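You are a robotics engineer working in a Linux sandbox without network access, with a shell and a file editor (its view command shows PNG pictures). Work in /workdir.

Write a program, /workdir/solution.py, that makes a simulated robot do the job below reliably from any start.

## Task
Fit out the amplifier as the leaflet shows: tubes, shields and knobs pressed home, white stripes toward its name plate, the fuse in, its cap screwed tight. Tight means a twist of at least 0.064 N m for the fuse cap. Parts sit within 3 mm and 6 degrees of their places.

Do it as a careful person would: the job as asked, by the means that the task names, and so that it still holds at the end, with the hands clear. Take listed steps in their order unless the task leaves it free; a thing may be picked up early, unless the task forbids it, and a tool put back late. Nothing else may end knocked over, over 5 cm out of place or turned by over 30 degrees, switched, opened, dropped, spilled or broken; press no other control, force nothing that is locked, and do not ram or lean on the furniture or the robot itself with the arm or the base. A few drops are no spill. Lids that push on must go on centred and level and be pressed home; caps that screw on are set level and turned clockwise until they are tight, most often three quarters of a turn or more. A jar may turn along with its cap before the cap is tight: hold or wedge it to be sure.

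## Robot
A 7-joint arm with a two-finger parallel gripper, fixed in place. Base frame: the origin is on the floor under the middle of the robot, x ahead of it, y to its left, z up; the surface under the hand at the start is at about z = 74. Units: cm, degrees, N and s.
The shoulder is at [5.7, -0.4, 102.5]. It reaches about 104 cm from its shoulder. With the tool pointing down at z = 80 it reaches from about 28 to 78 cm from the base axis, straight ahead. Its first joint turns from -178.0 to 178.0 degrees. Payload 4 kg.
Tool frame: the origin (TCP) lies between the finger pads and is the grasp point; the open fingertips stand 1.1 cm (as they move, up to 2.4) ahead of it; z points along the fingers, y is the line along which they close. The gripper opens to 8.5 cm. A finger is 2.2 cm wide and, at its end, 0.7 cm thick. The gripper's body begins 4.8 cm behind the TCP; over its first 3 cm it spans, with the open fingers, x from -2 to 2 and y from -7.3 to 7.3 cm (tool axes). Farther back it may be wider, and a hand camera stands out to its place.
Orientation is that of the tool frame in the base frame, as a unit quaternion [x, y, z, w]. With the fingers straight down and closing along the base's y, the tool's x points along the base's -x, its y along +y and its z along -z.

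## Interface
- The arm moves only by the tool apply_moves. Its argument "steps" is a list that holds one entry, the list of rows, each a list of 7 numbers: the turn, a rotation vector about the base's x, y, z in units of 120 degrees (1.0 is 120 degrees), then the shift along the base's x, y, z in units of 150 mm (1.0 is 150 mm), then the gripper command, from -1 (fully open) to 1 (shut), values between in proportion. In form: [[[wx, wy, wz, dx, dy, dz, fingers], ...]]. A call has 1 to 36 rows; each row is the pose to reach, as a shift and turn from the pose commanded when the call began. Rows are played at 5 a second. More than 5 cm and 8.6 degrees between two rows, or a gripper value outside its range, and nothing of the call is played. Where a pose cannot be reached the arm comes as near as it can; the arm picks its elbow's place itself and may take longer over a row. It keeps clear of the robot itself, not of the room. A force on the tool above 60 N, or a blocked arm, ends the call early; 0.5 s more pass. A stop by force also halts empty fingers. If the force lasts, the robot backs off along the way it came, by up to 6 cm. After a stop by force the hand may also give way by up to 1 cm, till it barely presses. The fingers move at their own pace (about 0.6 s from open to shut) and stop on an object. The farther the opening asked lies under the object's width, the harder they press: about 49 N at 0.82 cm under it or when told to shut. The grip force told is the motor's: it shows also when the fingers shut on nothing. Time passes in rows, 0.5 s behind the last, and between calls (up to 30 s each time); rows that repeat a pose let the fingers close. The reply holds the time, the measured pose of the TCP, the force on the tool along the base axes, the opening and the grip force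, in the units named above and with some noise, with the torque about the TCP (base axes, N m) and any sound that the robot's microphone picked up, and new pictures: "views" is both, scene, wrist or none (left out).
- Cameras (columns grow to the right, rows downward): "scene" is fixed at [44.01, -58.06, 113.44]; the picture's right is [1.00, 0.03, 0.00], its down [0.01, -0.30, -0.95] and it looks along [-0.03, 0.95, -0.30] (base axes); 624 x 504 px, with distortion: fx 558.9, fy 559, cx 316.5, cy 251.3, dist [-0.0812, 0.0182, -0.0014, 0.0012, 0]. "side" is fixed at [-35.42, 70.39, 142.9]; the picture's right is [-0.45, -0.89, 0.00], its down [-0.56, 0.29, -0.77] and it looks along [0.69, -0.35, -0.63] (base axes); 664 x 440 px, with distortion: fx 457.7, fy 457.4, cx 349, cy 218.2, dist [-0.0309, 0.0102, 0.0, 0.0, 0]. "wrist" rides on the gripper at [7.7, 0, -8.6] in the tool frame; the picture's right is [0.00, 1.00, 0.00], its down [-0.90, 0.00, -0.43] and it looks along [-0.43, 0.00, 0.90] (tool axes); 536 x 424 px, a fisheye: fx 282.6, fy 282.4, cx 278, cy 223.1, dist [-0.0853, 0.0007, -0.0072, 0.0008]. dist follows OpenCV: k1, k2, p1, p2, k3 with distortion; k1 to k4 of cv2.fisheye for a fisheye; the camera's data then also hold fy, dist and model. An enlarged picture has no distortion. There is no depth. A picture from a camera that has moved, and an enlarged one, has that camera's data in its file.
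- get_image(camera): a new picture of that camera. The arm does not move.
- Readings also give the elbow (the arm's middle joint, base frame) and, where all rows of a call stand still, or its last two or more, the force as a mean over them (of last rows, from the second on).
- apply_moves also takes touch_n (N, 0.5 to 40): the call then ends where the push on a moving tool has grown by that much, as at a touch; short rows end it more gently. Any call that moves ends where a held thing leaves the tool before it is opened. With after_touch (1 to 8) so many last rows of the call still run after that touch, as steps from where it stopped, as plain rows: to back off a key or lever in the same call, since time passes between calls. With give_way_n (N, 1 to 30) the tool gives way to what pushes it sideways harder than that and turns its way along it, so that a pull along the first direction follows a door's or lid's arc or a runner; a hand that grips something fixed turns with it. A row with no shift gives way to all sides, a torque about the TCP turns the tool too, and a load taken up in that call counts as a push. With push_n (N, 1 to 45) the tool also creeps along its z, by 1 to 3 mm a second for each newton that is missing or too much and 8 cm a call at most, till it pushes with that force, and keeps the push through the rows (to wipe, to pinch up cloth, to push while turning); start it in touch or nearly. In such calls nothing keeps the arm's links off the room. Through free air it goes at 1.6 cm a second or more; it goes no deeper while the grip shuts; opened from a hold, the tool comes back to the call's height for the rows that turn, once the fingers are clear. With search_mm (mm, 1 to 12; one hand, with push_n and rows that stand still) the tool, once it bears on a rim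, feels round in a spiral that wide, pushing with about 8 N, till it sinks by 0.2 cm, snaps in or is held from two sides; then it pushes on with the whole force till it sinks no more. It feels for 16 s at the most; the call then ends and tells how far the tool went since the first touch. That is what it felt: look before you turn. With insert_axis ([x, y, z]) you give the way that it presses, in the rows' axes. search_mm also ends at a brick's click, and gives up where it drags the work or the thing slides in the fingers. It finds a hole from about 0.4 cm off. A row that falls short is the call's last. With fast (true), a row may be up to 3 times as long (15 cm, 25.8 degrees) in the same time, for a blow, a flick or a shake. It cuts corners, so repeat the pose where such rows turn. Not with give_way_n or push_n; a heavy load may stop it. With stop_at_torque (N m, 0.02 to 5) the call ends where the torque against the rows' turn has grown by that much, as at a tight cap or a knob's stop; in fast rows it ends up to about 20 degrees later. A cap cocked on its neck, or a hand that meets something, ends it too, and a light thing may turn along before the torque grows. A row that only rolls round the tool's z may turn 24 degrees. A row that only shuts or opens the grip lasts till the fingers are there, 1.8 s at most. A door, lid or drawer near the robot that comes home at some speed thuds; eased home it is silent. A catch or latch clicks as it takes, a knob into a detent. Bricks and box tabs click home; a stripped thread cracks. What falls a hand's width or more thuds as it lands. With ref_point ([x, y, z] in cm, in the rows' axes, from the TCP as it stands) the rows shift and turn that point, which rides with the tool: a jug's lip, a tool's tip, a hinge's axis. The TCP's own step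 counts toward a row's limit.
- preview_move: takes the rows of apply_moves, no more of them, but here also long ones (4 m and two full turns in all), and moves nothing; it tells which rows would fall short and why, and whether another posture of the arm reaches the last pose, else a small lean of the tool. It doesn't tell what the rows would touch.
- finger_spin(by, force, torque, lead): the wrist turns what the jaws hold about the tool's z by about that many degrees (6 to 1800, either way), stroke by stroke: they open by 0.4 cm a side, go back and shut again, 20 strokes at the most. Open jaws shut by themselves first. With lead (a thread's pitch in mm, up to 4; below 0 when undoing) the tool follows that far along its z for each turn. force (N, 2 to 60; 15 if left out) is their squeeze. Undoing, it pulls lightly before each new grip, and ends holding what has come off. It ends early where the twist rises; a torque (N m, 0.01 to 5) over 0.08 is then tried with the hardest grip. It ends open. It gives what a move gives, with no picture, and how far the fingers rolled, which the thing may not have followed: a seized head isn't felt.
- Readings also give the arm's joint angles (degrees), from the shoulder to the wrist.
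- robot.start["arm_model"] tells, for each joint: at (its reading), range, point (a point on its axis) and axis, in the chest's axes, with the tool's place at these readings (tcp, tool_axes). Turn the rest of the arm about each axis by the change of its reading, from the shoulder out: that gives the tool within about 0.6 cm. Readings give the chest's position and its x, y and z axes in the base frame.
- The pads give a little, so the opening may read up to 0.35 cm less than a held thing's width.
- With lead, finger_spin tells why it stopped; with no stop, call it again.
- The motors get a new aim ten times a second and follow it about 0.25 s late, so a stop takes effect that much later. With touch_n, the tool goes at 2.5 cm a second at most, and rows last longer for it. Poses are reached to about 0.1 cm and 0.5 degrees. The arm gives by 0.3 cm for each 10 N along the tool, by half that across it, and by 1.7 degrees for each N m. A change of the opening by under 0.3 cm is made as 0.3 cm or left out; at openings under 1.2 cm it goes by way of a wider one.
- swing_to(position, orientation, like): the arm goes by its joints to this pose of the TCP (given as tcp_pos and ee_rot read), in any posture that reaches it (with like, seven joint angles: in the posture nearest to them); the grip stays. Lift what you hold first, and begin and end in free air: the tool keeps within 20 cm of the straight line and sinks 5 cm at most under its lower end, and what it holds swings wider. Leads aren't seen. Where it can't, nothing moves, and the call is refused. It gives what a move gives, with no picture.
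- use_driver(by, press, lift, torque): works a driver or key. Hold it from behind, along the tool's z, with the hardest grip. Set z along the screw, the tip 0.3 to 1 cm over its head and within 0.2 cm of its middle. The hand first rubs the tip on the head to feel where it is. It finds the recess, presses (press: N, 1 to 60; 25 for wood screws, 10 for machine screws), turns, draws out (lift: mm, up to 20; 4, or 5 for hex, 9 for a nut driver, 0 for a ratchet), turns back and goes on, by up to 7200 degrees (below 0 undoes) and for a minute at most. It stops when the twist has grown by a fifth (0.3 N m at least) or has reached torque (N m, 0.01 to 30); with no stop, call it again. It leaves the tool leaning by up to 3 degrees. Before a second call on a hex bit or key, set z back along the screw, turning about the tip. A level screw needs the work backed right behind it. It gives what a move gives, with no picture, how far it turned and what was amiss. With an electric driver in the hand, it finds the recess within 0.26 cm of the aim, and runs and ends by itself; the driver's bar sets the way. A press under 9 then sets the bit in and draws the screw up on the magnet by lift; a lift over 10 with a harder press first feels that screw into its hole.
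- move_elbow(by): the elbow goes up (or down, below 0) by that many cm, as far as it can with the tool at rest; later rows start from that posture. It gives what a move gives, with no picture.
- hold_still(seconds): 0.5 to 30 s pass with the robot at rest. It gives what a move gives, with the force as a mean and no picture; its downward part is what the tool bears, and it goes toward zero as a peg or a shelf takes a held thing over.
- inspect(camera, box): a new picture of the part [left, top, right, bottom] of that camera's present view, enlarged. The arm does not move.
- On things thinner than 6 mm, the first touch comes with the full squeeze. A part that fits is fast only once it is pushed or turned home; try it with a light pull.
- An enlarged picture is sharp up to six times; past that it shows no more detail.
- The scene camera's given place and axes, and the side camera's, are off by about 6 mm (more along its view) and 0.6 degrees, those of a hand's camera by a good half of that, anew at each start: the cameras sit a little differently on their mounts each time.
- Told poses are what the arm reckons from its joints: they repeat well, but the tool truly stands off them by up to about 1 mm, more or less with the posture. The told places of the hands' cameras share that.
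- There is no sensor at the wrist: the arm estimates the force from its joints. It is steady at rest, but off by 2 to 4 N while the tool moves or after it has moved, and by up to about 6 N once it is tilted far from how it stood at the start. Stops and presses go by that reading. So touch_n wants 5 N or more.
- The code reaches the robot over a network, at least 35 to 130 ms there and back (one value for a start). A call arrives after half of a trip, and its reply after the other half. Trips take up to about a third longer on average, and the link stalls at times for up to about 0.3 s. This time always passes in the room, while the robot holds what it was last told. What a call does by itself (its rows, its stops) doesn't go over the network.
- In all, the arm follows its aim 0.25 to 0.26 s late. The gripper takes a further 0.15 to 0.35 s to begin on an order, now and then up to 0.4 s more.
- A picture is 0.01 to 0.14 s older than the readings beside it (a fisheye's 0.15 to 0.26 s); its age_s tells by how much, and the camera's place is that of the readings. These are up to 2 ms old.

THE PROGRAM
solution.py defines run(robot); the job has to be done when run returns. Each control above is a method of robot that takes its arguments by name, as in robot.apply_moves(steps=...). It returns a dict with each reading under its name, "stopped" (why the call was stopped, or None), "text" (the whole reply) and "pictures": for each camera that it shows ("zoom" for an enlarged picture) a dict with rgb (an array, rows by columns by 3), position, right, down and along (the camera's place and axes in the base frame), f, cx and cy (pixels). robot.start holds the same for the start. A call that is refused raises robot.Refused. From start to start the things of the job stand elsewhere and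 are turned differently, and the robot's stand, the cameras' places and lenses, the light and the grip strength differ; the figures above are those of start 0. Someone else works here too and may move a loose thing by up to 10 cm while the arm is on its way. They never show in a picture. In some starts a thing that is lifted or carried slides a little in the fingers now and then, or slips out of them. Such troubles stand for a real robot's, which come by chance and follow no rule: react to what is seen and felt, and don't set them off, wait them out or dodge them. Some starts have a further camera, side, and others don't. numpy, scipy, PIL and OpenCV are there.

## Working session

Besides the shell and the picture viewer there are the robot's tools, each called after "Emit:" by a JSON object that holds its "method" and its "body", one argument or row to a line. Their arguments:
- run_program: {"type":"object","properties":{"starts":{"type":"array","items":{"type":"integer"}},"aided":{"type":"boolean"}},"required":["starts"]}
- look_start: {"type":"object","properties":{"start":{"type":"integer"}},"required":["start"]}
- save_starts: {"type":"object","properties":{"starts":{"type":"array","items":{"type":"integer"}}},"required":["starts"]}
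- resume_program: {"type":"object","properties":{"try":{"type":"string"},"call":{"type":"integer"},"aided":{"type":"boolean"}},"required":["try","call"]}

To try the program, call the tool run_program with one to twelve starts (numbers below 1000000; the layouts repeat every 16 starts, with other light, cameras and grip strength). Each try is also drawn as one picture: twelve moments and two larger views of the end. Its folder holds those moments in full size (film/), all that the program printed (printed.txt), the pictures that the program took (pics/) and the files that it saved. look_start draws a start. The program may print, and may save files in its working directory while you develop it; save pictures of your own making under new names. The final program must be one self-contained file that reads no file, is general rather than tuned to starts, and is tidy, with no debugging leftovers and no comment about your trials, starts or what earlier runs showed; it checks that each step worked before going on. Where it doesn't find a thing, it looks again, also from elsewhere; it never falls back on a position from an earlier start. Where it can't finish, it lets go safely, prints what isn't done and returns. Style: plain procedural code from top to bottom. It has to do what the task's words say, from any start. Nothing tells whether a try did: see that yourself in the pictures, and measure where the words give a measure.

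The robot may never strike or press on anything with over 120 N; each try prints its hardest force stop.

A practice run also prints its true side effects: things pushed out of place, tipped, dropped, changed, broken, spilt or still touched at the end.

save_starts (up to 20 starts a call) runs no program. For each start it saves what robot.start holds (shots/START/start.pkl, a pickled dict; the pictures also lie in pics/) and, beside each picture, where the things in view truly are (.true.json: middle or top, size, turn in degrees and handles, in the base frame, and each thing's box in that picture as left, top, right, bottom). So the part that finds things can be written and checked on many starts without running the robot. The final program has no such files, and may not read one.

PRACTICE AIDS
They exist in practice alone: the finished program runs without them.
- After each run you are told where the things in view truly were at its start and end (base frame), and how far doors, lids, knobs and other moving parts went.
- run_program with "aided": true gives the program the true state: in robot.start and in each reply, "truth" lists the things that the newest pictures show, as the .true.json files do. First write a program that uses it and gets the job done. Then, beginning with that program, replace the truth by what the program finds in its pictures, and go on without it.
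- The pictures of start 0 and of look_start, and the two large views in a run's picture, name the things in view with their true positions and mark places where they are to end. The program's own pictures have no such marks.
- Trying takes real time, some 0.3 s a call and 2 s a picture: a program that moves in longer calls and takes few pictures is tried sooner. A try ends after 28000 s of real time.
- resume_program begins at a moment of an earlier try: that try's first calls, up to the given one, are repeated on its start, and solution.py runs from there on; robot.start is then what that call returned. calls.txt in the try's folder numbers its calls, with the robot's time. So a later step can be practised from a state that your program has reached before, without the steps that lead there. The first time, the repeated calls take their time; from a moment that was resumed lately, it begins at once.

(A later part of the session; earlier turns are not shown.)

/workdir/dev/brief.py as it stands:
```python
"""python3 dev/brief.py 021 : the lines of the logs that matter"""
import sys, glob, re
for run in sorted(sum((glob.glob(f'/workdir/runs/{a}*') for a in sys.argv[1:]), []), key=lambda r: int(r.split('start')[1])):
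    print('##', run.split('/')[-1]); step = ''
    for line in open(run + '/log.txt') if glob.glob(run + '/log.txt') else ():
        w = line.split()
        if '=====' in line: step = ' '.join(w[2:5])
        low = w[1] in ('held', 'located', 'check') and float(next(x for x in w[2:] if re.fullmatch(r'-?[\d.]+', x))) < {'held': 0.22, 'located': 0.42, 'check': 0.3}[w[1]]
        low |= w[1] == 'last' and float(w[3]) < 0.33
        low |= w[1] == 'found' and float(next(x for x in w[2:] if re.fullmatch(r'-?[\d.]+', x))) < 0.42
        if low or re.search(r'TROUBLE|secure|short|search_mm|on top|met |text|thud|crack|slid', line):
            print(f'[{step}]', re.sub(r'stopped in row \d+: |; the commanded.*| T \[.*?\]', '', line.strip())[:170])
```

Emit:
{"method": "run_program", "body": {
  "starts": [288,289,290,291,292,293,294,295,296,297,298,299]
}}

```text
start 288: the program ran to its end; ended at 1543 s after 804 calls; force stops 0; side effects: none; picture: runs/050_start288/film.png
truly, at the start (base frame, cm): rectifier tube middle [8.3, 66.1, 75.6], turned 136.0 degrees; black power tube middle [13.1, 49.1, 80.6], turned -45.0 degrees; black power tube middle [23.7, 59.8, 80.6], turned -45.0 degrees; small glass tube middle [18.0, 44.2, 78.7], turned -45.0 degrees; tube shield middle [46.6, 7.7, 76.6], turned -136.0 degrees; small glass tube middle [23.3, 49.5, 78.7], turned -45.0 degrees; tube shield middle [52.3, 1.5, 76.6], turned -40.0 degrees; small glass tube middle [28.6, 54.8, 78.7], turned -45.0 degrees; tube shield middle [68.3, 23.5, 76.6], turned 139.0 degrees; control knob middle [55.1, 17.1, 76.1], turned -36.0 degrees; control knob middle [70.4, 28.3, 74.9], turned 139.0 degrees; fuse cap middle [69.9, 6.9, 75.5], turned -49.0 degrees
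truly, at the end (base frame, cm): rectifier tube middle [40.9, 39.8, 84.5], turned -45.0 degrees; black power tube middle [44.6, 36.1, 85.4], turned -46.0 degrees; black power tube middle [48.2, 32.4, 85.4], turned -46.0 degrees; small glass tube middle [35.5, 34.8, 83.2], turned -135.0 degrees; tube shield middle [35.5, 34.8, 83.4], turned -165.0 degrees; small glass tube middle [39.4, 30.9, 83.2], turned -180.0 degrees; tube shield middle [39.4, 30.9, 83.4], turned 105.0 degrees; small glass tube middle [43.3, 27.1, 83.2], turned -180.0 degrees; tube shield middle [43.3, 27.1, 83.4], turned -15.0 degrees; control knob middle [40.6, 22.2, 81.4], turned -45.0 degrees; control knob middle [45.2, 17.6, 81.4], turned -45.0 degrees; fuse cap middle [28.3, 37.5, 82.3], turned -123.0 degrees; amplifier chassis middle [40.7, 32.2, 81.2], turned -45.0 degrees; amplifier board middle [40.7, 32.2, 75.3], turned -45.0 degrees
Setback: the fuse cap does not show under the hand.
Setback: the fuse cap is not where it was.
The amplifier is fitted out.

start 289: the program ran to its end; ended at 1559 s after 837 calls; force stops 0; side effects: none; picture: runs/050_start289/film.png
truly, at the start (base frame, cm): glass fuse middle [47.0, 15.2, 76.8], turned -45.0 degrees; rectifier tube middle [0.6, 77.2, 75.6], turned -42.0 degrees; black power tube middle [2.5, 59.8, 80.6], turned -45.0 degrees; black power tube middle [13.1, 70.4, 80.6], turned -45.0 degrees; small glass tube middle [7.4, 54.8, 78.7], turned -45.0 degrees; tube shield middle [43.3, 23.0, 76.6], turned -180.0 degrees; small glass tube middle [12.7, 60.1, 78.7], turned -45.0 degrees; tube shield middle [51.3, 25.1, 76.6], turned 104.0 degrees; small glass tube middle [18.0, 65.4, 78.7], turned -45.0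 degrees; tube shield middle [50.8, 44.5, 75.4], turned 140.0 degrees; control knob middle [42.6, 14.7, 76.1], turned 41.0 degrees; control knob middle [57.3, 31.1, 76.1], turned 139.0 degrees; fuse cap middle [46.7, 6.7, 75.7], turned -43.0 degrees; amplifier chassis middle [30.0, 42.8, 81.2], turned -45.0 degrees; amplifier board middle [30.0, 42.8, 75.3], turned -45.0 degrees
truly, at the end (base frame, cm): rectifier tube middle [30.3, 50.4, 84.5], turned -45.0 degrees; black power tube middle [37.6, 43.0, 85.4], turned -44.0 degrees; black power tube middle [34.0, 46.7, 85.4], turned -44.0 degrees; small glass tube middle [28.8, 41.5, 83.2], turned 0.0 degrees; tube shield middle [24.9, 45.4, 83.4], turned 53.0 degrees; small glass tube middle [24.9, 45.4, 83.2], turned -135.0 degrees; tube shield middle [32.7, 37.6, 83.4], turned 78.0 degrees; small glass tube middle [32.7, 37.6, 83.2], turned 0.0 degrees; tube shield middle [28.8, 41.5, 83.4], turned 101.0 degrees; control knob middle [29.9, 32.8, 81.4], turned -45.0 degrees; control knob middle [34.5, 28.2, 81.4], turned -45.0 degrees; fuse cap middle [17.7, 48.1, 82.3], turned 13.0 degrees; amplifier chassis middle [30.1, 42.8, 81.2], turned -45.0 degrees; amplifier board middle [30.1, 42.8, 75.3], turned -45.0 degrees; amplifier leaflet middle [54.6, 60.8, 87.3], turned -45.0 degrees
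Setback: the rectifier does not show under the hand.
Setback: the rectifier is not where it was.
The amplifier is fitted out.

start 290: the program ran to its end; ended at 1492 s after 818 calls; force stops 0; side effects: none; picture: runs/050_start290/film.png
truly, at the start (base frame, cm): glass fuse middle [47.0, 15.2, 76.8], turned -45.0 degrees; rectifier tube middle [2.5, 74.9, 75.6], turned -61.0 degrees; black power tube middle [-11.8, 66.3, 75.6], turned -30.0 degrees; black power tube middle [13.1, 70.4, 80.6], turned -45.0 degrees; small glass tube middle [7.4, 54.8, 78.7], turned -45.0 degrees; tube shield middle [42.0, 10.9, 76.6], turned 163.0 degrees; small glass tube middle [12.7, 60.1, 78.7], turned -45.0 degrees; tube shield middle [47.4, 25.5, 78.4], turned -45.0 degrees; small glass tube middle [18.0, 65.4, 78.7], turned -45.0 degrees; tube shield middle [53.2, 33.6, 76.6], turned -110.0 degrees; control knob middle [37.5, 16.1, 76.1], turned -93.0 degrees; control knob middle [56.3, 23.4, 76.1], turned -51.0 degrees; fuse cap middle [43.3, 21.2, 76.3], turned -135.0 degrees; orange t-shirt middle [80.6, 19.2, 77.6], its own corners (two of the hem, then the upper outer ends) [[86.6, 13.9, 74.5], [80.9, 18.4, 74.5], [84.1, 29.6, 74.5], [79.1, 9.9, 74.5]], the middle of its top edge [76.3, 26.7, 74.9], 20% lying open
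truly, at the end (base frame, cm): rectifier tube middle [30.2, 50.4, 84.5], turned -44.0 degrees; black power tube middle [37.6, 43.0, 85.4], turned -44.0 degrees; black power tube middle [33.9, 46.7, 85.4], turned -45.0 degrees; small glass tube middle [28.8, 41.5, 83.2], turned 0.0 degrees; tube shield middle [28.8, 41.5, 83.4], turned 105.0 degrees; small glass tube middle [24.9, 45.4, 83.2], turned -135.0 degrees; tube shield middle [24.9, 45.4, 83.4], turned 165.0 degrees; small glass tube middle [32.7, 37.7, 83.2], turned 0.0 degrees; tube shield middle [32.7, 37.7, 83.4], turned -165.0 degrees; control knob middle [29.9, 32.8, 81.4], turned -45.0 degrees; control knob middle [34.5, 28.2, 81.4], turned -45.0 degrees; fuse cap middle [17.7, 48.1, 82.3], turned 158.0 degrees; amplifier chassis middle [30.0, 42.8, 81.2], turned -45.0 degrees; amplifier board middle [30.0, 42.8, 75.3], turned -45.0 degrees
Setback: the shield slipped out of the fingers.
Setback: the fuse cap does not show under the hand.
Setback: the fuse cap is not where it was.
The amplifier is fitted out.

start 291: the program ran to its end; ended at 1662 s after 908 calls; force stops 0; side effects: none; picture: runs/050_start291/film.png
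truly, at the start (base frame, cm): rectifier tube middle [4.5, 75.1, 75.6], turned -114.0 degrees; black power tube middle [6.5, 48.5, 76.8], turned -120.0 degrees; black power tube middle [13.1, 70.4, 80.6], turned -45.0 degrees; small glass tube middle [7.4, 54.8, 78.7], turned -45.0 degrees; tube shield middle [26.0, 28.6, 76.6], turned 30.0 degrees; small glass tube middle [12.7, 60.1, 78.7], turned -45.0 degrees; tube shield middle [44.4, 10.4, 76.6], turned 136.0 degrees; small glass tube middle [18.0, 65.4, 78.7], turned -45.0 degrees; tube shield middle [54.5, 34.7, 76.6], turned 40.0 degrees; control knob middle [37.5, 15.6, 76.1], turned -65.0 degrees; control knob middle [59.9, 37.6, 74.9], turned -120.0 degrees; fuse cap middle [30.5, 23.2, 76.3], turned -37.0 degrees
truly, at the end (base frame, cm): rectifier tube middle [30.3, 50.4, 84.5], turned -45.0 degrees; black power tube middle [37.6, 43.0, 85.4], turned -43.0 degrees; black power tube middle [33.9, 46.7, 85.4], turned -45.0 degrees; small glass tube middle [28.8, 41.5, 83.2], turned 0.0 degrees; tube shield middle [24.9, 45.4, 83.4], turned 48.0 degrees; small glass tube middle [24.9, 45.4, 83.2], turned -135.0 degrees; tube shield middle [32.7, 37.7, 83.4], turned 103.0 degrees; small glass tube middle [32.7, 37.7, 83.2], turned 0.0 degrees; tube shield middle [28.8, 41.5, 83.4], turned 76.0 degrees; control knob middle [29.9, 32.8, 81.4], turned -45.0 degrees; control knob middle [34.5, 28.2, 81.4], turned -45.0 degrees; fuse cap middle [17.7, 48.1, 82.3], turned 166.0 degrees; amplifier chassis middle [30.1, 42.8, 81.2], turned -45.0 degrees; amplifier board middle [30.0, 42.8, 75.3], turned -45.0 degrees
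Setback: the rectifier slipped out of the fingers.
Setback: the power tube is not where it was.
The amplifier is fitted out.

start 292: the program ran to its end; ended at 1639 s after 864 calls; force stops 0; side effects: none; picture: runs/050_start292/film.png
truly, at the start (base frame, cm): rectifier tube middle [4.4, 76.5, 75.6], turned 121.0 degrees; black power tube middle [-9.5, 69.2, 75.6], turned 138.0 degrees; black power tube middle [13.1, 70.4, 80.6], turned -45.0 degrees; small glass tube middle [7.4, 54.8, 78.7], turned -45.0 degrees; tube shield middle [45.7, 22.7, 76.6], turned -44.0 degrees; small glass tube middle [12.7, 60.1, 78.7], turned -45.0 degrees; tube shield middle [36.8, 16.6, 76.6], turned 14.0 degrees; small glass tube middle [18.0, 65.4, 78.7], turned -45.0 degrees; tube shield middle [42.4, 58.0, 75.4], turned -108.0 degrees; control knob middle [28.8, 20.9, 75.1], turned 112.0 degrees; control knob middle [47.4, 47.5, 74.9], turned -157.0 degrees; fuse cap middle [53.4, 23.1, 76.3], turned 9.0 degrees; amplifier chassis middle [30.0, 42.8, 81.2], turned -45.0 degrees; amplifier board middle [30.0, 42.8, 75.3], turned -45.0 degrees
truly, at the end (base frame, cm): rectifier tube middle [30.3, 50.4, 84.5], turned -44.0 degrees; black power tube middle [37.6, 43.0, 85.4], turned -43.0 degrees; black power tube middle [33.9, 46.7, 85.4], turned -46.0 degrees; small glass tube middle [28.8, 41.6, 83.2], turned 0.0 degrees; tube shield middle [32.7, 37.7, 83.4], turned 101.0 degrees; small glass tube middle [24.9, 45.4, 83.2], turned -135.0 degrees; tube shield middle [24.9, 45.4, 83.4], turned 31.0 degrees; small glass tube middle [32.7, 37.7, 83.2], turned 0.0 degrees; tube shield middle [28.8, 41.6, 83.4], turned -28.0 degrees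; control knob middle [34.5, 28.2, 81.4], turned -45.0 degrees; control knob middle [29.9, 32.8, 81.4], turned -45.0 degrees; fuse cap middle [17.7, 48.1, 82.3], turned 166.0 degrees; amplifier chassis middle [30.0, 42.8, 81.2], turned -45.0 degrees; amplifier board middle [30.0, 42.8, 75.3], turned -45.0 degrees
Setback: the fuse cap does not show under the hand.
Setback: the fuse cap is not where it was.
The amplifier is fitted out.

start 293: the program ran to its end; ended at 2008 s after 1163 calls; force stops 0; side effects: none; picture: runs/050_start293/film.png
truly, at the start (base frame, cm): glass fuse middle [44.0, -22.5, 76.8], turned -90.0 degrees; rectifier tube middle [58.2, 49.6, 75.6], turned 89.0 degrees; black power tube middle [37.8, 25.6, 76.8], turned -164.0 degrees; black power tube middle [59.0, 40.5, 80.6], turned -90.0 degrees; small glass tube middle [44.0, 33.5, 78.7], turned -90.0 degrees; tube shield middle [51.3, -16.5, 76.6], turned -54.0 degrees; small glass tube middle [51.5, 33.5, 78.7], turned -90.0 degrees; tube shield middle [38.3, -15.2, 76.6], turned 121.0 degrees; small glass tube middle [59.0, 33.5, 78.7], turned -90.0 degrees; tube shield middle [64.1, -12.3, 76.6], turned 21.0 degrees; control knob middle [42.0, -29.7, 75.1], turned -8.0 degrees; control knob middle [64.1, -22.0, 76.1], turned 10.0 degrees; fuse cap middle [39.5, -22.6, 76.3], turned -123.0 degrees; amplifier chassis middle [51.5, 9.0, 81.2], turned -90.0 degrees; amplifier board middle [51.5, 9.0, 75.3], turned -90.0 degrees; amplifier leaflet middle [81.6, 7.5, 87.3], turned -97.0 degrees
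truly, at the end (base frame, cm): rectifier tube middle [57.0, 14.2, 84.5], turned -90.0 degrees; black power tube middle [57.0, 3.8, 85.4], turned -90.0 degrees; black power tube middle [57.0, 9.0, 85.4], turned -88.0 degrees; small glass tube middle [49.7, 9.0, 83.2], turned -45.0 degrees; tube shield middle [49.7, 9.0, 83.4], turned 147.0 degrees; small glass tube middle [49.7, 14.5, 83.2], turned -180.0 degrees; tube shield middle [49.7, 14.5, 83.4], turned 0.0 degrees; small glass tube middle [49.7, 3.5, 83.2], turned 135.0 degrees; tube shield middle [49.7, 3.5, 83.4], turned -60.0 degrees; control knob middle [44.3, -4.5, 81.4], turned -89.0 degrees; control knob middle [44.3, 2.0, 81.4], turned -90.0 degrees; fuse cap middle [46.5, 21.5, 82.3], turned 134.0 degrees; amplifier chassis middle [51.5, 9.0, 81.2], turned -90.0 degrees; amplifier board middle [51.5, 9.0, 75.3], turned -90.0 degrees; amplifier leaflet middle [81.6, 7.5, 87.3], turned -97.0 degrees
Setback: the shield does not show under the hand.
Setback: the shield is not where it was.
Setback: the knob's stripe does not face the name plate.
Setback: the knob's stripe does not face the name plate.
The amplifier is fitted out.

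start 294: the program ran to its end; ended at 1510 s after 811 calls; force stops 0; side effects: none; picture: runs/050_start294/film.png
truly, at the start (base frame, cm): glass fuse middle [34.0, -32.5, 76.8], turned -90.0 degrees; rectifier tube middle [46.2, 44.6, 75.6], turned -93.0 degrees; black power tube middle [27.8, 19.4, 76.8], turned 88.0 degrees; black power tube middle [49.0, 30.5, 80.6], turned -90.0 degrees; small glass tube middle [34.0, 23.5, 78.7], turned -90.0 degrees; tube shield middle [30.8, -21.5, 76.6], turned 141.0 degrees; small glass tube middle [41.5, 23.5, 78.7], turned -90.0 degrees; tube shield middle [27.8, -34.2, 76.6], turned 132.0 degrees; small glass tube middle [49.0, 23.5, 78.7], turned -90.0 degrees; tube shield middle [58.4, -28.8, 75.4], turned -33.0 degrees; control knob middle [45.0, -36.6, 76.1], turned 127.0 degrees; control knob middle [57.0, -20.5, 74.9], turned -96.0 degrees; fuse cap middle [44.3, -21.0, 76.3], turned 15.0 degrees; amplifier chassis middle [41.5, -1.0, 81.2], turned -90.0 degrees; amplifier board middle [41.5, -1.0, 75.3], turned -90.0 degrees
truly, at the end (base frame, cm): rectifier tube middle [47.0, 4.2, 84.5], turned -89.0 degrees; black power tube middle [47.0, -6.2, 85.4], turned -89.0 degrees; black power tube middle [47.0, -1.0, 85.4], turned -89.0 degrees; small glass tube middle [39.7, 4.5, 83.2], turned -180.0 degrees; tube shield middle [39.7, -1.0, 83.4], turned -44.0 degrees; small glass tube middle [39.7, -1.0, 83.2], turned 135.0 degrees; tube shield middle [39.7, 4.5, 83.4], turned -21.0 degrees; small glass tube middle [39.7, -6.5, 83.2], turned 135.0 degrees; tube shield middle [39.7, -6.5, 83.4], turned -120.0 degrees; control knob middle [34.3, -14.5, 81.4], turned -90.0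 degrees; control knob middle [34.3, -8.0, 81.4], turned -90.0 degrees; fuse cap middle [36.5, 11.5, 82.3], turned -100.0 degrees; amplifier chassis middle [41.5, -1.0, 81.2], turned -90.0 degrees; amplifier board middle [41.5, -1.0, 75.3], turned -90.0 degrees; amplifier leaflet middle [72.6, 2.2, 87.3], turned -84.0 degrees
The amplifier is fitted out.

start 295: the program ran to its end; ended at 1443 s after 757 calls; force stops 0; side effects: none; picture: runs/050_start295/film.png
truly, at the start (base frame, cm): glass fuse middle [4.6, -57.6, 76.8], turned -135.0 degrees; rectifier tube middle [65.9, -19.3, 75.6], turned -159.0 degrees; black power tube middle [57.9, 4.3, 75.6], turned -123.0 degrees; black power tube middle [59.8, -23.7, 80.6], turned -135.0 degrees; small glass tube middle [44.2, -18.0, 78.7], turned -135.0 degrees; tube shield middle [13.6, -39.7, 76.6], turned -24.0 degrees; small glass tube middle [49.5, -23.3, 78.7], turned -135.0 degrees; tube shield middle [14.4, -54.4, 76.6], turned 102.0 degrees; small glass tube middle [54.8, -28.6, 78.7], turned -135.0 degrees; tube shield middle [33.4, -59.1, 76.6], turned 27.0 degrees; control knob middle [1.4, -53.2, 76.1], turned 38.0 degrees; control knob middle [22.4, -76.3, 74.9], turned -114.0 degrees; fuse cap middle [2.1, -46.1, 75.5], turned 139.0 degrees; amplifier chassis middle [32.2, -40.7, 81.2], turned -135.0 degrees; amplifier board middle [32.2, -40.7, 75.3], turned -135.0 degrees; amplifier leaflet middle [58.5, -60.7, 87.3], turned -130.0 degrees
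truly, at the end (base frame, cm): rectifier tube middle [39.8, -40.9, 84.5], turned -136.0 degrees; black power tube middle [32.4, -48.3, 85.4], turned -136.0 degrees; black power tube middle [36.1, -44.6, 85.4], turned -135.0 degrees; small glass tube middle [34.8, -35.5, 83.2], turned 135.0 degrees; tube shield middle [34.8, -35.5, 83.4], turned -61.0 degrees; small glass tube middle [30.9, -39.4, 83.2], turned 90.0 degrees; tube shield middle [30.9, -39.4, 83.4], turned -102.0 degrees; small glass tube middle [27.0, -43.3, 83.2], turned 90.0 degrees; tube shield middle [27.0, -43.3, 83.4], turned -78.0 degrees; control knob middle [22.2, -40.6, 81.4], turned -135.0 degrees; control knob middle [17.6, -45.2, 81.4], turned -135.0 degrees; fuse cap middle [37.5, -28.3, 82.3], turned 63.0 degrees; amplifier chassis middle [32.2, -40.7, 81.2], turned -135.0 degrees; amplifier board middle [32.2, -40.7, 75.3], turned -135.0 degrees
Setback: the shield is not where it was.
The amplifier is fitted out.

start 296: the program ran to its end; ended at 1486 s after 796 calls; force stops 0; side effects: none; picture: runs/050_start296/film.png
truly, at the start (base frame, cm): glass fuse middle [47.0, 15.2, 76.8], turned -45.0 degrees; rectifier tube middle [5.3, 74.4, 75.6], turned 14.0 degrees; black power tube middle [-0.4, 53.8, 76.8], turned 37.0 degrees; black power tube middle [13.1, 70.4, 80.6], turned -45.0 degrees; small glass tube middle [7.4, 54.8, 78.7], turned -45.0 degrees; tube shield middle [33.9, 19.8, 76.6], turned -29.0 degrees; small glass tube middle [12.7, 60.1, 78.7], turned -45.0 degrees; tube shield middle [38.6, 17.8, 76.6], turned -137.0 degrees; small glass tube middle [18.0, 65.4, 78.7], turned -45.0 degrees; tube shield middle [41.0, 59.9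, 75.4], turned 107.0 degrees; control knob middle [47.3, 10.4, 76.1], turned 60.0 degrees; control knob middle [58.2, 31.6, 76.1], turned -19.0 degrees; fuse cap middle [39.6, 8.2, 75.1], turned -140.0 degrees
truly, at the end (base frame, cm): rectifier tube middle [30.3, 50.4, 84.5], turned -45.0 degrees; black power tube middle [37.6, 43.0, 85.4], turned -44.0 degrees; black power tube middle [33.9, 46.7, 85.4], turned -43.0 degrees; small glass tube middle [28.8, 41.6, 83.2], turned 0.0 degrees; tube shield middle [28.8, 41.6, 83.4], turned 105.0 degrees; small glass tube middle [24.9, 45.4, 83.2], turned -135.0 degrees; tube shield middle [24.9, 45.4, 83.4], turned -138.0 degrees; small glass tube middle [32.7, 37.7, 83.2], turned 0.0 degrees; tube shield middle [32.7, 37.7, 83.4], turned 72.0 degrees; control knob middle [29.9, 32.8, 81.4], turned -44.0 degrees; control knob middle [34.5, 28.2, 81.4], turned -45.0 degrees; fuse cap middle [17.7, 48.1, 82.3], turned 11.0 degrees; amplifier chassis middle [30.1, 42.8, 81.2], turned -45.0 degrees; amplifier board middle [30.1, 42.8, 75.3], turned -45.0 degrees
The amplifier is fitted out.

start 297: the program ran to its end; ended at 1504 s after 755 calls; force stops 0; side effects: none; picture: runs/050_start297/film.png
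truly, at the start (base frame, cm): glass fuse middle [39.0, -32.5, 76.8], turned -90.0 degrees; rectifier tube middle [53.1, 38.2, 75.6], turned -86.0 degrees; black power tube middle [33.6, 24.7, 76.8], turned -177.0 degrees; black power tube middle [54.0, 30.5, 80.6], turned -90.0 degrees; small glass tube middle [39.0, 23.5, 78.7], turned -90.0 degrees; tube shield middle [33.0, 3.8, 76.6], turned -17.0 degrees; small glass tube middle [46.5, 23.5, 78.7], turned -90.0 degrees; tube shield middle [36.9, -22.4, 76.6], turned -168.0 degrees; small glass tube middle [54.0, 23.5, 78.7], turned -90.0 degrees; tube shield middle [64.5, -10.1, 75.4], turned -126.0 degrees; control knob middle [43.8, -31.5, 76.1], turned -134.0 degrees; control knob middle [54.1, -28.8, 76.1], turned 104.0 degrees; fuse cap middle [29.7, -30.9, 75.5], turned 178.0 degrees; orange t-shirt middle [65.6, -53.5, 77.6], its own corners (two of the hem, then the upper outer ends) [[66.0, -61.4, 74.5], [65.2, -54.2, 74.5], [75.4, -48.6, 74.5], [57.9, -59.0, 74.5]], the middle of its top edge [67.8, -45.1, 74.9], 20% lying open; amplifier chassis middle [46.5, -1.0, 81.2], turned -90.0 degrees; shirt basket middle [66.5, -53.8, 78.5], turned 0.0 degrees
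truly, at the end (base frame, cm): rectifier tube middle [52.0, 4.2, 84.5], turned -89.0 degrees; black power tube middle [52.0, -6.2, 85.4], turned -90.0 degrees; black power tube middle [52.0, -1.0, 85.4], turned -91.0 degrees; small glass tube middle [44.7, 4.5, 83.2], turned 180.0 degrees; tube shield middle [44.7, 4.5, 83.4], turned 34.0 degrees; small glass tube middle [44.7, -1.0, 83.2], turned 135.0 degrees; tube shield middle [44.7, -1.0, 83.4], turned 93.0 degrees; small glass tube middle [44.7, -6.5, 83.2], turned 135.0 degrees; tube shield middle [44.7, -6.5, 83.4], turned 121.0 degrees; control knob middle [39.3, -8.0, 81.4], turned -90.0 degrees; control knob middle [39.3, -14.5, 81.4], turned -90.0 degrees; fuse cap middle [41.5, 11.5, 82.3], turned 136.0 degrees; amplifier chassis middle [46.5, -1.0, 81.2], turned -90.0 degrees; amplifier board middle [46.5, -1.0, 75.3], turned -90.0 degrees; amplifier leaflet middle [77.7, 1.0, 87.3], turned -90.0 degrees
The amplifier is fitted out.

start 298: the program ran to its end; ended at 1605 s after 853 calls; force stops 0; side effects: none; picture: runs/050_start298/film.png
truly, at the start (base frame, cm): glass fuse middle [57.6, 11.7, 76.8], turned -45.0 degrees; rectifier tube middle [17.1, 71.4, 75.6], turned -4.0 degrees; black power tube middle [18.3, 45.5, 76.8], turned 137.0 degrees; black power tube middle [23.7, 66.8, 80.6], turned -45.0 degrees; small glass tube middle [18.0, 51.3, 78.7], turned -45.0 degrees; tube shield middle [63.2, 6.4, 76.0], turned -157.0 degrees; small glass tube middle [23.3, 56.6, 78.7], turned -45.0 degrees; tube shield middle [66.5, 15.4, 76.6], turned 95.0 degrees; small glass tube middle [28.6, 61.9, 78.7], turned -45.0 degrees; tube shield middle [51.0, 54.0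, 75.4], turned -95.0 degrees; control knob middle [60.2, 13.4, 76.1], turned -138.0 degrees; control knob middle [58.8, 39.2, 76.1], turned -50.0 degrees; fuse cap middle [47.4, 15.8, 76.4], turned 131.0 degrees
truly, at the end (base frame, cm): rectifier tube middle [40.9, 46.8, 84.5], turned -47.0 degrees; black power tube middle [48.3, 39.5, 85.4], turned -45.0 degrees; black power tube middle [44.6, 43.2, 85.4], turned -44.0 degrees; small glass tube middle [39.4, 38.0, 83.2], turned -180.0 degrees; tube shield middle [43.3, 34.1, 83.4], turned -168.0 degrees; small glass tube middle [35.5, 41.9, 83.2], turned -135.0 degrees; tube shield middle [39.4, 38.0, 83.4], turned 74.0 degrees; small glass tube middle [43.3, 34.1, 83.2], turned 180.0 degrees; tube shield middle [35.5, 41.9, 83.4], turned -179.0 degrees; control knob middle [45.1, 24.6, 81.4], turned -44.0 degrees; control knob middle [40.5, 29.2, 81.4], turned -45.0 degrees; fuse cap middle [28.3, 44.6, 82.3], turned 167.0 degrees; amplifier chassis middle [40.7, 39.3, 81.2], turned -45.0 degrees; amplifier board middle [40.7, 39.3, 75.3], turned -45.0 degrees
The amplifier is fitted out.

start 299: the program ran to its end; ended at 1532 s after 833 calls; force stops 0; side effects: none; picture: runs/050_start299/film.png
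truly, at the start (base frame, cm): glass fuse middle [39.0, -27.5, 76.8], turned -90.0 degrees; rectifier tube middle [46.7, 43.8, 75.6], turned -74.0 degrees; black power tube middle [33.0, 30.8, 76.8], turned 0.0 degrees; black power tube middle [54.0, 35.5, 80.6], turned -90.0 degrees; small glass tube middle [39.0, 28.5, 78.7], turned -90.0 degrees; tube shield middle [32.7, -12.7, 76.6], turned 146.0 degrees; small glass tube middle [46.5, 28.5, 78.7], turned -90.0 degrees; tube shield middle [48.0, -22.1, 76.6], turned -62.0 degrees; small glass tube middle [54.0, 28.5, 78.7], turned -90.0 degrees; tube shield middle [55.7, -17.0, 76.6], turned 153.0 degrees; control knob middle [38.0, -31.4, 76.1], turned -100.0 degrees; control knob middle [65.5, -20.5, 74.9], turned -73.0 degrees; fuse cap middle [48.9, -31.7, 76.3], turned -81.0 degrees; amplifier chassis middle [46.5, 4.0, 81.2], turned -90.0 degrees; amplifier board middle [46.5, 4.0, 75.3], turned -90.0 degrees; amplifier leaflet middle [75.2, 6.9, 87.3], turned -82.0 degrees
truly, at the end (base frame, cm): rectifier tube middle [52.0, 9.2, 84.5], turned -91.0 degrees; black power tube middle [52.0, -1.2, 85.4], turned -90.0 degrees; black power tube middle [52.0, 4.0, 85.4], turned -89.0 degrees; small glass tube middle [44.7, 4.0, 83.2], turned -45.0 degrees; tube shield middle [44.7, 9.5, 83.4], turned 120.0 degrees; small glass tube middle [44.7, 9.5, 83.2], turned -180.0 degrees; tube shield middle [44.7, -1.5, 83.4], turned -62.0 degrees; small glass tube middle [44.7, -1.5, 83.2], turned 135.0 degrees; tube shield middle [44.7, 4.0, 83.4], turned 120.0 degrees; control knob middle [39.3, -9.5, 81.4], turned -90.0 degrees; control knob middle [39.3, -3.0, 81.4], turned -90.0 degrees; fuse cap middle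 [41.5, 16.5, 82.3], turned 108.0 degrees; amplifier chassis middle [46.5, 4.0, 81.2], turned -90.0 degrees; amplifier board middle [46.5, 4.0, 75.3], turned -90.0 degrees; amplifier leaflet middle [75.2, 6.9, 87.3], turned -82.0 degrees
Setback: the rectifier's stripe does not face the name plate.
Setback: the shield slipped out of the fingers.
Setback: the knob slipped out of the fingers.
The amplifier is fitted out.
```

```bash
cd /workdir; cp -r src tmp/src_050; python3 dev/brief.py 050
```

```text
## 050_start288
[shield (5.5, -1.8,] 918.4 short 0.27 [ 0.1  0.2 -0.1] chest axes: [[1.0, 0.0, 0.0001], [0.0, 1.0, 0.0], [-0.0001, 0.0, 1.0]]
[shield (5.5, -1.8,] 919.2 short 0.25 [ 0.2  0.  -0. ] chest axes: [[1.0, 0.0, 0.0], [0.0, 1.0, 0.0], [0.0, 0.0, 1.0]]
[fuse cap (-12.45,] 1137.4 last look -0.38 [ 0.   -0.01  0.  ] [ 0.  0. -0.]
[fuse cap (-12.45,] 1137.4 TROUBLE the fuse cap does not show under the hand
[fuse cap (-12.45,] 1152.1 located fuse cap -0.39 0.14
[fuse cap (-12.45,] 1152.1 TROUBLE the fuse cap is not where it was
[fuse cap (-12.45,] 1234.3 located fuse cap 0.24 0.19
## 050_start289
[rectifier (-5.2, 5.5,] 332.2 located rectifier 0.38 0.41
[rectifier (-5.2, 5.5,] 344.5 last look -0.01 [-0.09  0.01  0.  ] [ 0.  -0.   0.2]
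[rectifier (-5.2, 5.5,] 344.5 TROUBLE the rectifier does not show under the hand
[rectifier (-5.2, 5.5,] 358.1 located rectifier -0.37 0.18
[rectifier (-5.2, 5.5,] 358.1 TROUBLE the rectifier is not where it was
[shield (-5.5, -1.8,] 730.3 located shield 0.13 0.12
[shield (-5.5, -1.8,] 824.4 text ["joints allow a turn about the tool's z of: [250.0, -200.0]", 'the tool went since the first touch: [0.09, -0.03, -0.67]', 'chest position: [0.0, -0.01, 102.4
[shield (-5.5, -1.8,] 824.4 nudged {'search_mm': 5} [-5.49, -1.72, 80.35] F [-0.1, 1.9, 0.0] gap 2.83 stop: it sank and bears again, or is held from two sides
[shield (0.0, -1.8,] 898.7 located shield 0.34 0.16
[shield (5.5, -1.8,] 1013.3 located shield 0.3 0.2
[shield (5.5, -1.8,] 1115.4 nudged {'search_mm': 5} [5.62, -1.76, 80.33] F [-4.8, 9.3, 9.0] gap 2.79 stop: None ['the tool went since the first touch: [0.07, -0.16, 0.0]']
## 050_start290
[secure ['shield']] 242.2 ===== secure ['shield']
[shield (0.0, -1.8,] 938.0 short 7.31 [-12.8 -13.   90.5] chest axes: [[1.0, 0.0, 0.0], [0.0, 1.0, 0.0], [0.0, 0.0, 1.0]]
[shield (5.5, -1.8,] 974.1 TROUBLE the shield slipped out of the fingers
[fuse cap (-12.45,] 1159.0 last look -0.38 [ 0.02 -0.02  0.  ] [ 0.  -0.  -0.5]
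[fuse cap (-12.45,] 1159.0 TROUBLE the fuse cap does not show under the hand
[fuse cap (-12.45,] 1169.7 located fuse cap -0.39 0.02
[fuse cap (-12.45,] 1169.7 TROUBLE the fuse cap is not where it was
## 050_start291
[] 85.0 found power tube 0.39 foot [-31.5, 7.5, 75.6] tilt 0.0 az 0 spin -0.0
[rectifier (-5.2, 5.5,] 339.2 text ['chest position: [0.01, -0.0, 102.46]', 'chest axes: [[1.0, 0.0, 0.0], [0.0, 1.0, 0.0], [0.0, 0.0, 1.0]]', 'heard: thud', 'the held thing left the tool
[rectifier (-5.2, 5.5,] 339.2 TROUBLE the rectifier slipped out of the fingers
[rectifier (-5.2, 5.5,] 416.2 located rectifier 0.06 0.12
[rectifier (-5.2, 5.5,] 468.7 located rectifier 0.4 0.06
[power tube (5.2,] 642.2 located power tube 0.37 0.1
[power tube (5.2,] 642.2 TROUBLE the power tube is not where it was
[power tube (5.2,] 676.3 located power tube 0.39 0.13
[fuse cap (-12.45,] 1304.5 located fuse cap 0.3 0.17
## 050_start292
[secure ['shield']] 233.4 ===== secure ['shield']
[power tube (5.2,] 525.5 located power tube 0.09 0.09
[shield (0.0, -1.8,] 932.7 on top  F [0.0, -2.5, 1.1] gap 0.0 stop: the force on the tool changed by as much as was asked
[fuse cap (-12.45,] 1173.4 last look -0.39 [ 0.   -0.01 -0.  ] [-0.  -0.   0.2]
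[fuse cap (-12.45,] 1173.4 TROUBLE the fuse cap does not show under the hand
[fuse cap (-12.45,] 1186.7 located fuse cap -0.4 0.08
[fuse cap (-12.45,] 1186.7 TROUBLE the fuse cap is not where it was
## 050_start293
[] 82.2 found small tube 0.41 foot [-24.5, -7.5, 75.9] tilt 0.0 az 0 spin 0.0
[] 82.2 found small tube 0.4 foot [-24.5, 7.5, 75.9] tilt 0.0 az 0 spin 0.0
[rectifier (-5.2, 5.5,] 691.3 last look 0.31 [-0.04  0.05  0.  ] [-0.  -0.   0.2]
[shield (-5.5, -1.8,] 1087.9 located shield 0.19 0.33
[shield (0.0, -1.8,] 1198.5 located shield 0.23 0.04
[shield (5.5, -1.8,] 1307.8 located shield 0.26 0.07
[shield (5.5, -1.8,] 1322.3 last look 0.01 [0.03 0.04 0.  ] [-0.   0.   0.5]
[shield (5.5, -1.8,] 1322.3 TROUBLE the shield does not show under the hand
[shield (5.5, -1.8,] 1339.6 located shield 0.0 0.1
[shield (5.5, -1.8,] 1339.6 TROUBLE the shield is not where it was
[knob (7.0, -7.2,] 1768.9 TROUBLE the knob's stripe does not face the name plate
[knob (13.5, -7.2,] 1942.4 TROUBLE the knob's stripe does not face the name plate
## 050_start294
[secure ['shield']] 195.0 ===== secure ['shield']
[shield (-5.5, -1.8,] 739.5 on top  F [-0.5, 0.1, 1.3] gap 0.0 stop: the force on the tool changed by as much as was asked
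[shield (0.0, -1.8,] 807.4 located shield 0.21 0.12
[shield (5.5, -1.8,] 1008.6 on top  F [0.4, -0.6, 2.2] gap 0.0 stop: the force on the tool changed by as much as was asked
## 050_start295
[secure ['shield', 'shield']] 193.0 ===== secure ['shield', 'shield']
[secure ['shield']] 243.6 ===== secure ['shield']
[secure ['shield']] 252.5 located shield -0.12 0.08
[secure ['shield']] 252.5 TROUBLE the shield is not where it was
[shield (-5.5, -1.8,] 778.8 on top  F [-0.4, 0.3, -0.4] gap 0.0 stop: the force on the tool changed by as much as was asked
[shield (0.0, -1.8,] 801.3 located shield 0.25 0.06
[knob (13.5, -7.2,] 1387.7 short 0.32 [0.1 0.  0.1] chest axes: [[1.0, 0.0, 0.0], [0.0, 1.0, -0.0001], [0.0, 0.0001, 1.0]]
[knob (13.5, -7.2,] 1388.5 short 0.28 [-0.2 -0.1  0.2] chest axes: [[1.0, 0.0, 0.0], [0.0, 1.0, 0.0], [0.0, 0.0, 1.0]]
## 050_start296
[rectifier (-5.2, 5.5,] 230.2 short 0.27 [-0.1  0.  -0.1] chest axes: [[1.0, 0.0, 0.0], [0.0, 1.0, 0.0001], [0.0, -0.0001, 1.0]]
[rectifier (-5.2, 5.5,] 231.0 short 0.26 [ 0.1  0.  -0.1] chest axes: [[1.0, 0.0, 0.0], [0.0, 1.0, 0.0], [0.0, 0.0, 1.0]]
[power tube (5.2,] 488.3 located power tube 0.3 0.12
[shield (5.5, -1.8,] 1007.6 located shield 0.32 0.11
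## 050_start297
[secure ['shield']] 223.9 ===== secure ['shield']
[shield (5.5, -1.8,] 970.7 located shield 0.12 0.13
## 050_start298
[shield (-5.5, -1.8,] 818.2 located shield 0.3 0.17
## 050_start299
[secure ['shield']] 220.6 ===== secure ['shield']
[rectifier (-5.2, 5.5,] 395.8 TROUBLE the rectifier's stripe does not face the name plate
[power tube (5.2,] 562.0 located power tube 0.15 0.13
[shield (0.0, -1.8,] 878.1 located shield 0.36 0.22
[shield (5.5, -1.8,] 990.5 located shield 0.38 0.11
[shield (5.5, -1.8,] 1009.4 text ['chest position: [0.0, -0.01, 102.5]', 'chest axes: [[1.0, 0.0, 0.0], [0.0, 1.0, 0.0], [0.0, 0.0, 1.0]]', 'the held thing left the tool
[shield (5.5, -1.8,] 1009.4 TROUBLE the shield slipped out of the fingers
[fuse cap (-12.45,] 1185.6 located fuse cap 0.28 0.09
[knob (7.0, -7.2,] 1398.0 text ['chest axes: [[1.0, 0.0001, -0.0001], [-0.0001, 1.0, 0.0], [0.0001, 0.0, 1.0]]', 'heard: thud', 'stopped: the held thing left the tool
[knob (7.0, -7.2,] 1398.0 TROUBLE the knob slipped out of the fingers
```

```bash
cd /workdir && sed -n '/===== knob/,$p' runs/050_start293/log.txt | sed -e 's/stopped in row [0-9]*: //; s/; the commanded.*//; s/ T \[[^]]*\]//' | cut -c1-170; cat src/65_stripes.py
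```

```text
1702.0 ===== knob (7.0, -7.2, 81.75)
1712.9 located knob 0.74 0.08
1712.9 stripe [ 1.03 -0.03 12.65]
1712.9 foot [30.93, 12.7, 75.14] tilt 0.0 az 0 spin 99.7
1712.9 move: pitch 0 cost 4.2 open 1.1 to [ 7.  -7.2 80.5] tilt 0
1730.5 last look 0.43 [ 0.01 -0.04  0.  ] [0.  0.  0.2]
1735.7 shut 2.08 39.5 [-2.5, 0.7, -0.7] [0.02 0.01 0.03]
1737.8 held 0.36 foot [0.01 0.   0.  ] turn [ 0. -0. -0.]
1748.4 held 0.42 foot [-0.    0.   -0.04] turn [0. 0. 0.]
1754.7 touch [7.04, -7.13, 80.47] F [-0.6, -1.1, 0.2] gap 2.08 stop: the force on the tool changed by as much as was asked
1756.4 push 14 [7.0, -7.16, 80.36] F [-3.3, -1.3, 13.6] gap 2.08 stop: None ['heard: snap']
1758.0 unloaded [7.01, -7.16, 80.36] F [-0.6, -1.0, 2.5] gap 2.08 stop: None []
1768.9 stripe [ 0.92 -0.03  7.69]
1768.9 check 0.65 [-0.01  0.04 -0.02] 0.1 foot [6.99, -7.15, 80.46] tilt 0.0 az 0 spin 10.7
1768.9 TROUBLE the knob's stripe does not face the name plate
1778.4 located knob 0.63 0.05
1778.4 stripe [ 0.98 -0.04 13.38]
1778.4 foot [7.01, -7.11, 80.43] tilt 0.0 az 0 spin 10.5
1778.4 move: pitch 0 cost 3.8 open 1.1 to [ 7.  -7.2 80.5] tilt 0
1791.4 last look 0.67 [-0.03 -0.01 -0.  ] [-0.   0.  -0.3]
1796.6 shut 2.08 39.6 [-1.8, 1.3, -0.1] [0.04 0.02 0.02]
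1798.7 held 0.59 foot [-0.    0.   -0.01] turn [-0.  0.  0.]
1800.9 held 0.6 foot [-0.    0.    0.01] turn [-0.  -0.1  0. ]
1807.0 touch [7.04, -7.17, 80.54] F [-0.5, 0.0, 0.0] gap 2.08 stop: the force on the tool changed by as much as was asked
1808.7 push 14 [7.02, -7.13, 80.44] F [-3.8, 1.0, 14.7] gap 2.08 stop: None ['heard: snap']
1810.3 unloaded [7.02, -7.13, 80.44] F [0.2, 1.9, 1.6] gap 2.08 stop: None []
1822.8 stripe [ 1.21 -0.03  8.17]
1822.8 check 0.68 [-0.01  0.02 -0.03] 0.2 foot [6.99, -7.18, 80.46] tilt 0.0 az 0 spin 0.4
1822.8 ===== knob (13.5, -7.2, 81.75)
1833.5 located knob 0.64 0.05
1833.5 stripe [0.38 0.09 0.36]
1833.5 foot [37.72, -9.25, 75.34] tilt 100.2 az -9 spin 82.0
1833.5 move: pitch 63 cost 12.9 open 1.1 to [39.5 -9.  74. ] tilt 0
1847.8 last look 0.67 [-0.01 -0.07 -0.01] [-0. -0. -0.]
1853.3 shut 2.05 40.0 [0.0, -1.0, 1.1] [-0.04 -0.05  0.01]
1855.5 held 0.53 foot [0.   0.   0.02] turn [-0.   0.4  0.1]
1870.1 held 0.5 foot [0.01 0.01 0.03] turn [-0.  -0.2  0.1]
1873.5 touch [39.52, -9.05, 74.08] F [0.0, -2.3, 0.6] gap 2.01 stop: the force on the tool changed by as much as was asked
1886.6 located knob 0.56 0.15
1886.6 stripe [ 0.35 -0.03 14.87]
1886.6 foot [39.44, -8.97, 73.97] tilt 0.0 az 0 spin -121.1
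1886.6 move: pitch 0 cost 4.1 open 1.1 to [13.5 -7.2 80.5] tilt 0
1903.4 last look 0.72 [-0.01  0.03  0.  ] [ 0.   0.  -0.1]
1908.7 shut 2.08 39.7 [-2.6, -1.5, -1.9] [0.02 0.01 0.02]
1910.8 held 0.64 foot [-0.01  0.   -0.03] turn [-0. -0. -0.]
1918.7 held 0.45 foot [-0.01  0.   -0.04] turn [ 0.  -0.1  0. ]
1924.6 touch [13.52, -7.15, 80.54] F [-2.3, -1.0, 0.1] gap 2.08 stop: the force on the tool changed by as much as was asked
1926.3 push 14 [13.52, -7.08, 80.53] F [-3.3, -0.5, 12.8] gap 2.08 stop: None []
1928.1 push 22 [13.51, -7.08, 80.51] F [-5.9, -0.2, 23.8] gap 2.08 stop: None []
1929.8 push 30 [13.51, -7.09, 80.27] F [-7.4, 0.7, 28.4] gap 2.08 stop: None ['heard: snap']
1931.4 unloaded [13.52, -7.1, 80.27] F [1.1, -1.0, 1.4] gap 2.08 stop: None []
1942.4 stripe [ 1.2  -0.03  8.54]
1942.4 check 0.68 [-0.02  0.01 -0.04] 0.1 foot [13.48, -7.18, 80.44] tilt 0.0 az 0 spin 11.9
1942.4 TROUBLE the knob's stripe does not face the name plate
1951.9 located knob 0.77 0.06
1951.9 stripe [ 1.19 -0.04 15.34]
1951.9 foot [13.47, -7.12, 80.42] tilt 0.0 az 0 spin 12.0
1951.9 move: pitch 0 cost 3.8 open 1.1 to [13.5 -7.2 80.5] tilt 0
1965.3 last look 0.66 [-0.03 -0.05  0.  ] [ 0.  -0.  -0.1]
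1970.5 shut 2.08 39.6 [-1.9, 1.8, 0.3] [ 0.01  0.02 -0.02]
1972.6 held 0.52 foot [0.01 0.01 0.04] turn [ 0.1 -0.1 -0. ]
1975.0 held 0.59 foot [ 0. -0.  0.] turn [ 0.  -0.1 -0. ]
1980.9 touch [13.51, -7.15, 80.53] F [-1.1, 0.4, -0.4] gap 2.08 stop: the force on the tool changed by as much as was asked
1982.7 push 14 [13.52, -7.08, 80.51] F [-2.4, 0.1, 14.1] gap 2.08 stop: None []
1984.4 push 22 [13.52, -7.08, 80.49] F [-4.7, 0.2, 23.0] gap 2.08 stop: None []
1986.2 push 30 [13.5, -7.1, 80.36] F [-7.8, 1.7, 30.4] gap 2.08 stop: None ['heard: snap']
1987.7 unloaded [13.49, -7.1, 80.36] F [1.5, -0.1, 2.0] gap 2.08 stop: None []
1998.7 stripe [ 1.16 -0.03  8.36]
1998.7 check 0.65 [-0.01 -0.01 -0.04] 0.0 foot [13.49, -7.2, 80.44] tilt 0.0 az 0 spin 1.0
# ---------------------------------------------------------------- stripes

SPINS = np.arange(0, 360, 2)


def stripe_contrast(job, shot, shape, frame, screens):
    """For each spin of the part: how much whiter the shot is on its stripe than beside it, and how well that shows."""
    stripe = shape.stripe
    lines = stripe.points + np.multiply.outer([-0.85, -0.25, 0.25, 0.85], stripe.width * EX)[:, None]
    points = place(turn(EZ, SPINS), lines.reshape(-1, 3)).reshape(-1, 3)
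    normals = place(turn(EZ, SPINS), np.tile(stripe.normals, (4, 1))).reshape(-1, 3)
    seen = inverse(camera_pose(job, shot)) @ frame
    eye = inverse(seen)[:3, 3]
    weight = np.maximum(np.sum(normals * unit(eye - points), axis=1) - 0.2, 0)
    weight *= in_view(job, shot, place(frame, points), screens) & ~self_hidden(shape, points, eye)
    white = np.log(sample(shot.rgb.min(axis=2), project(shot, place(seen, points))) + 15)
    weight, white = weight.reshape(len(SPINS), 4, -1).min(axis=1), white.reshape(len(SPINS), 4, -1)
    contrast = white[:, 1:3].min(axis=1) - white[:, ::3].max(axis=1)
    return np.sum(weight * contrast, axis=1), weight.sum(axis=1)


def find_stripe(job, shots, part, screens):
    """Spins the part's pose to where the shots show its stripe, or else to the side that they don't show."""
    shape = SHAPES[part.kind]
    contrast, weight = np.sum([stripe_contrast(job, shot, shape, part.pose, screens) for shot in shots], axis=0)
    contrast = ndimage.gaussian_filter1d(contrast / (weight + 0.5), 1, mode="wrap")
    hidden = -ndimage.gaussian_filter1d(weight, 20, mode="wrap")
    seen = contrast.max() > 0.3
    log(job, "stripe", np.round([contrast.max(), np.max(contrast[np.abs(wrapped(SPINS - SPINS[np.argmax(contrast)])) > 25]), weight[np.argmax(contrast)]], 2))
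    part.shape = SimpleNamespace(**{**vars(shape), "stripe_seen": seen})
    part.pose = part.pose @ turn(EZ, SPINS[np.argmax(contrast if seen else hidden)])
    if seen:
        part.pose, _ = fit_part(job, shots, part.shape, part.pose, screens, [0.1, 0.08, 0.06], (0.1, 0.1, 0.1, 2, 2, 5))


def stood_straight(job, shot, shape, frame):
    """The pose of a standing part set plumb, and spun to the two edges of the stripe on its top, if any."""
    frame = shift(middle(shape, frame) - shape.length / 2 * EZ) @ turn(EZ, bearing(frame[:3, 0]))
    if not shape.stripe_seen or shape.stripe.normals[-1, 2] < 0.9:
        return frame
    lines = grid(np.arange(-20, 20.1, 0.25), np.arange(-0.2, 0.201, 0.005))
    flanks = shape.stripe.width * np.array([-0.6, -0.4, 0.4, 0.6])
    probes = grid(flanks, np.linspace(-0.85, -0.2, 14), [shape.length])
    seen = inverse(camera_pose(job, shot)) @ frame @ turn(EZ, lines[:, 0]) @ shift(lines[:, 1:] * EX)
    white = sample(shot.tone.min(axis=2), project(shot, place(seen, probes))).reshape(len(lines), 4, -1)
    return frame @ turn(EZ, lines[np.argmax(white.sum(axis=2) @ [-1, 1, 1, -1]), 0])
```

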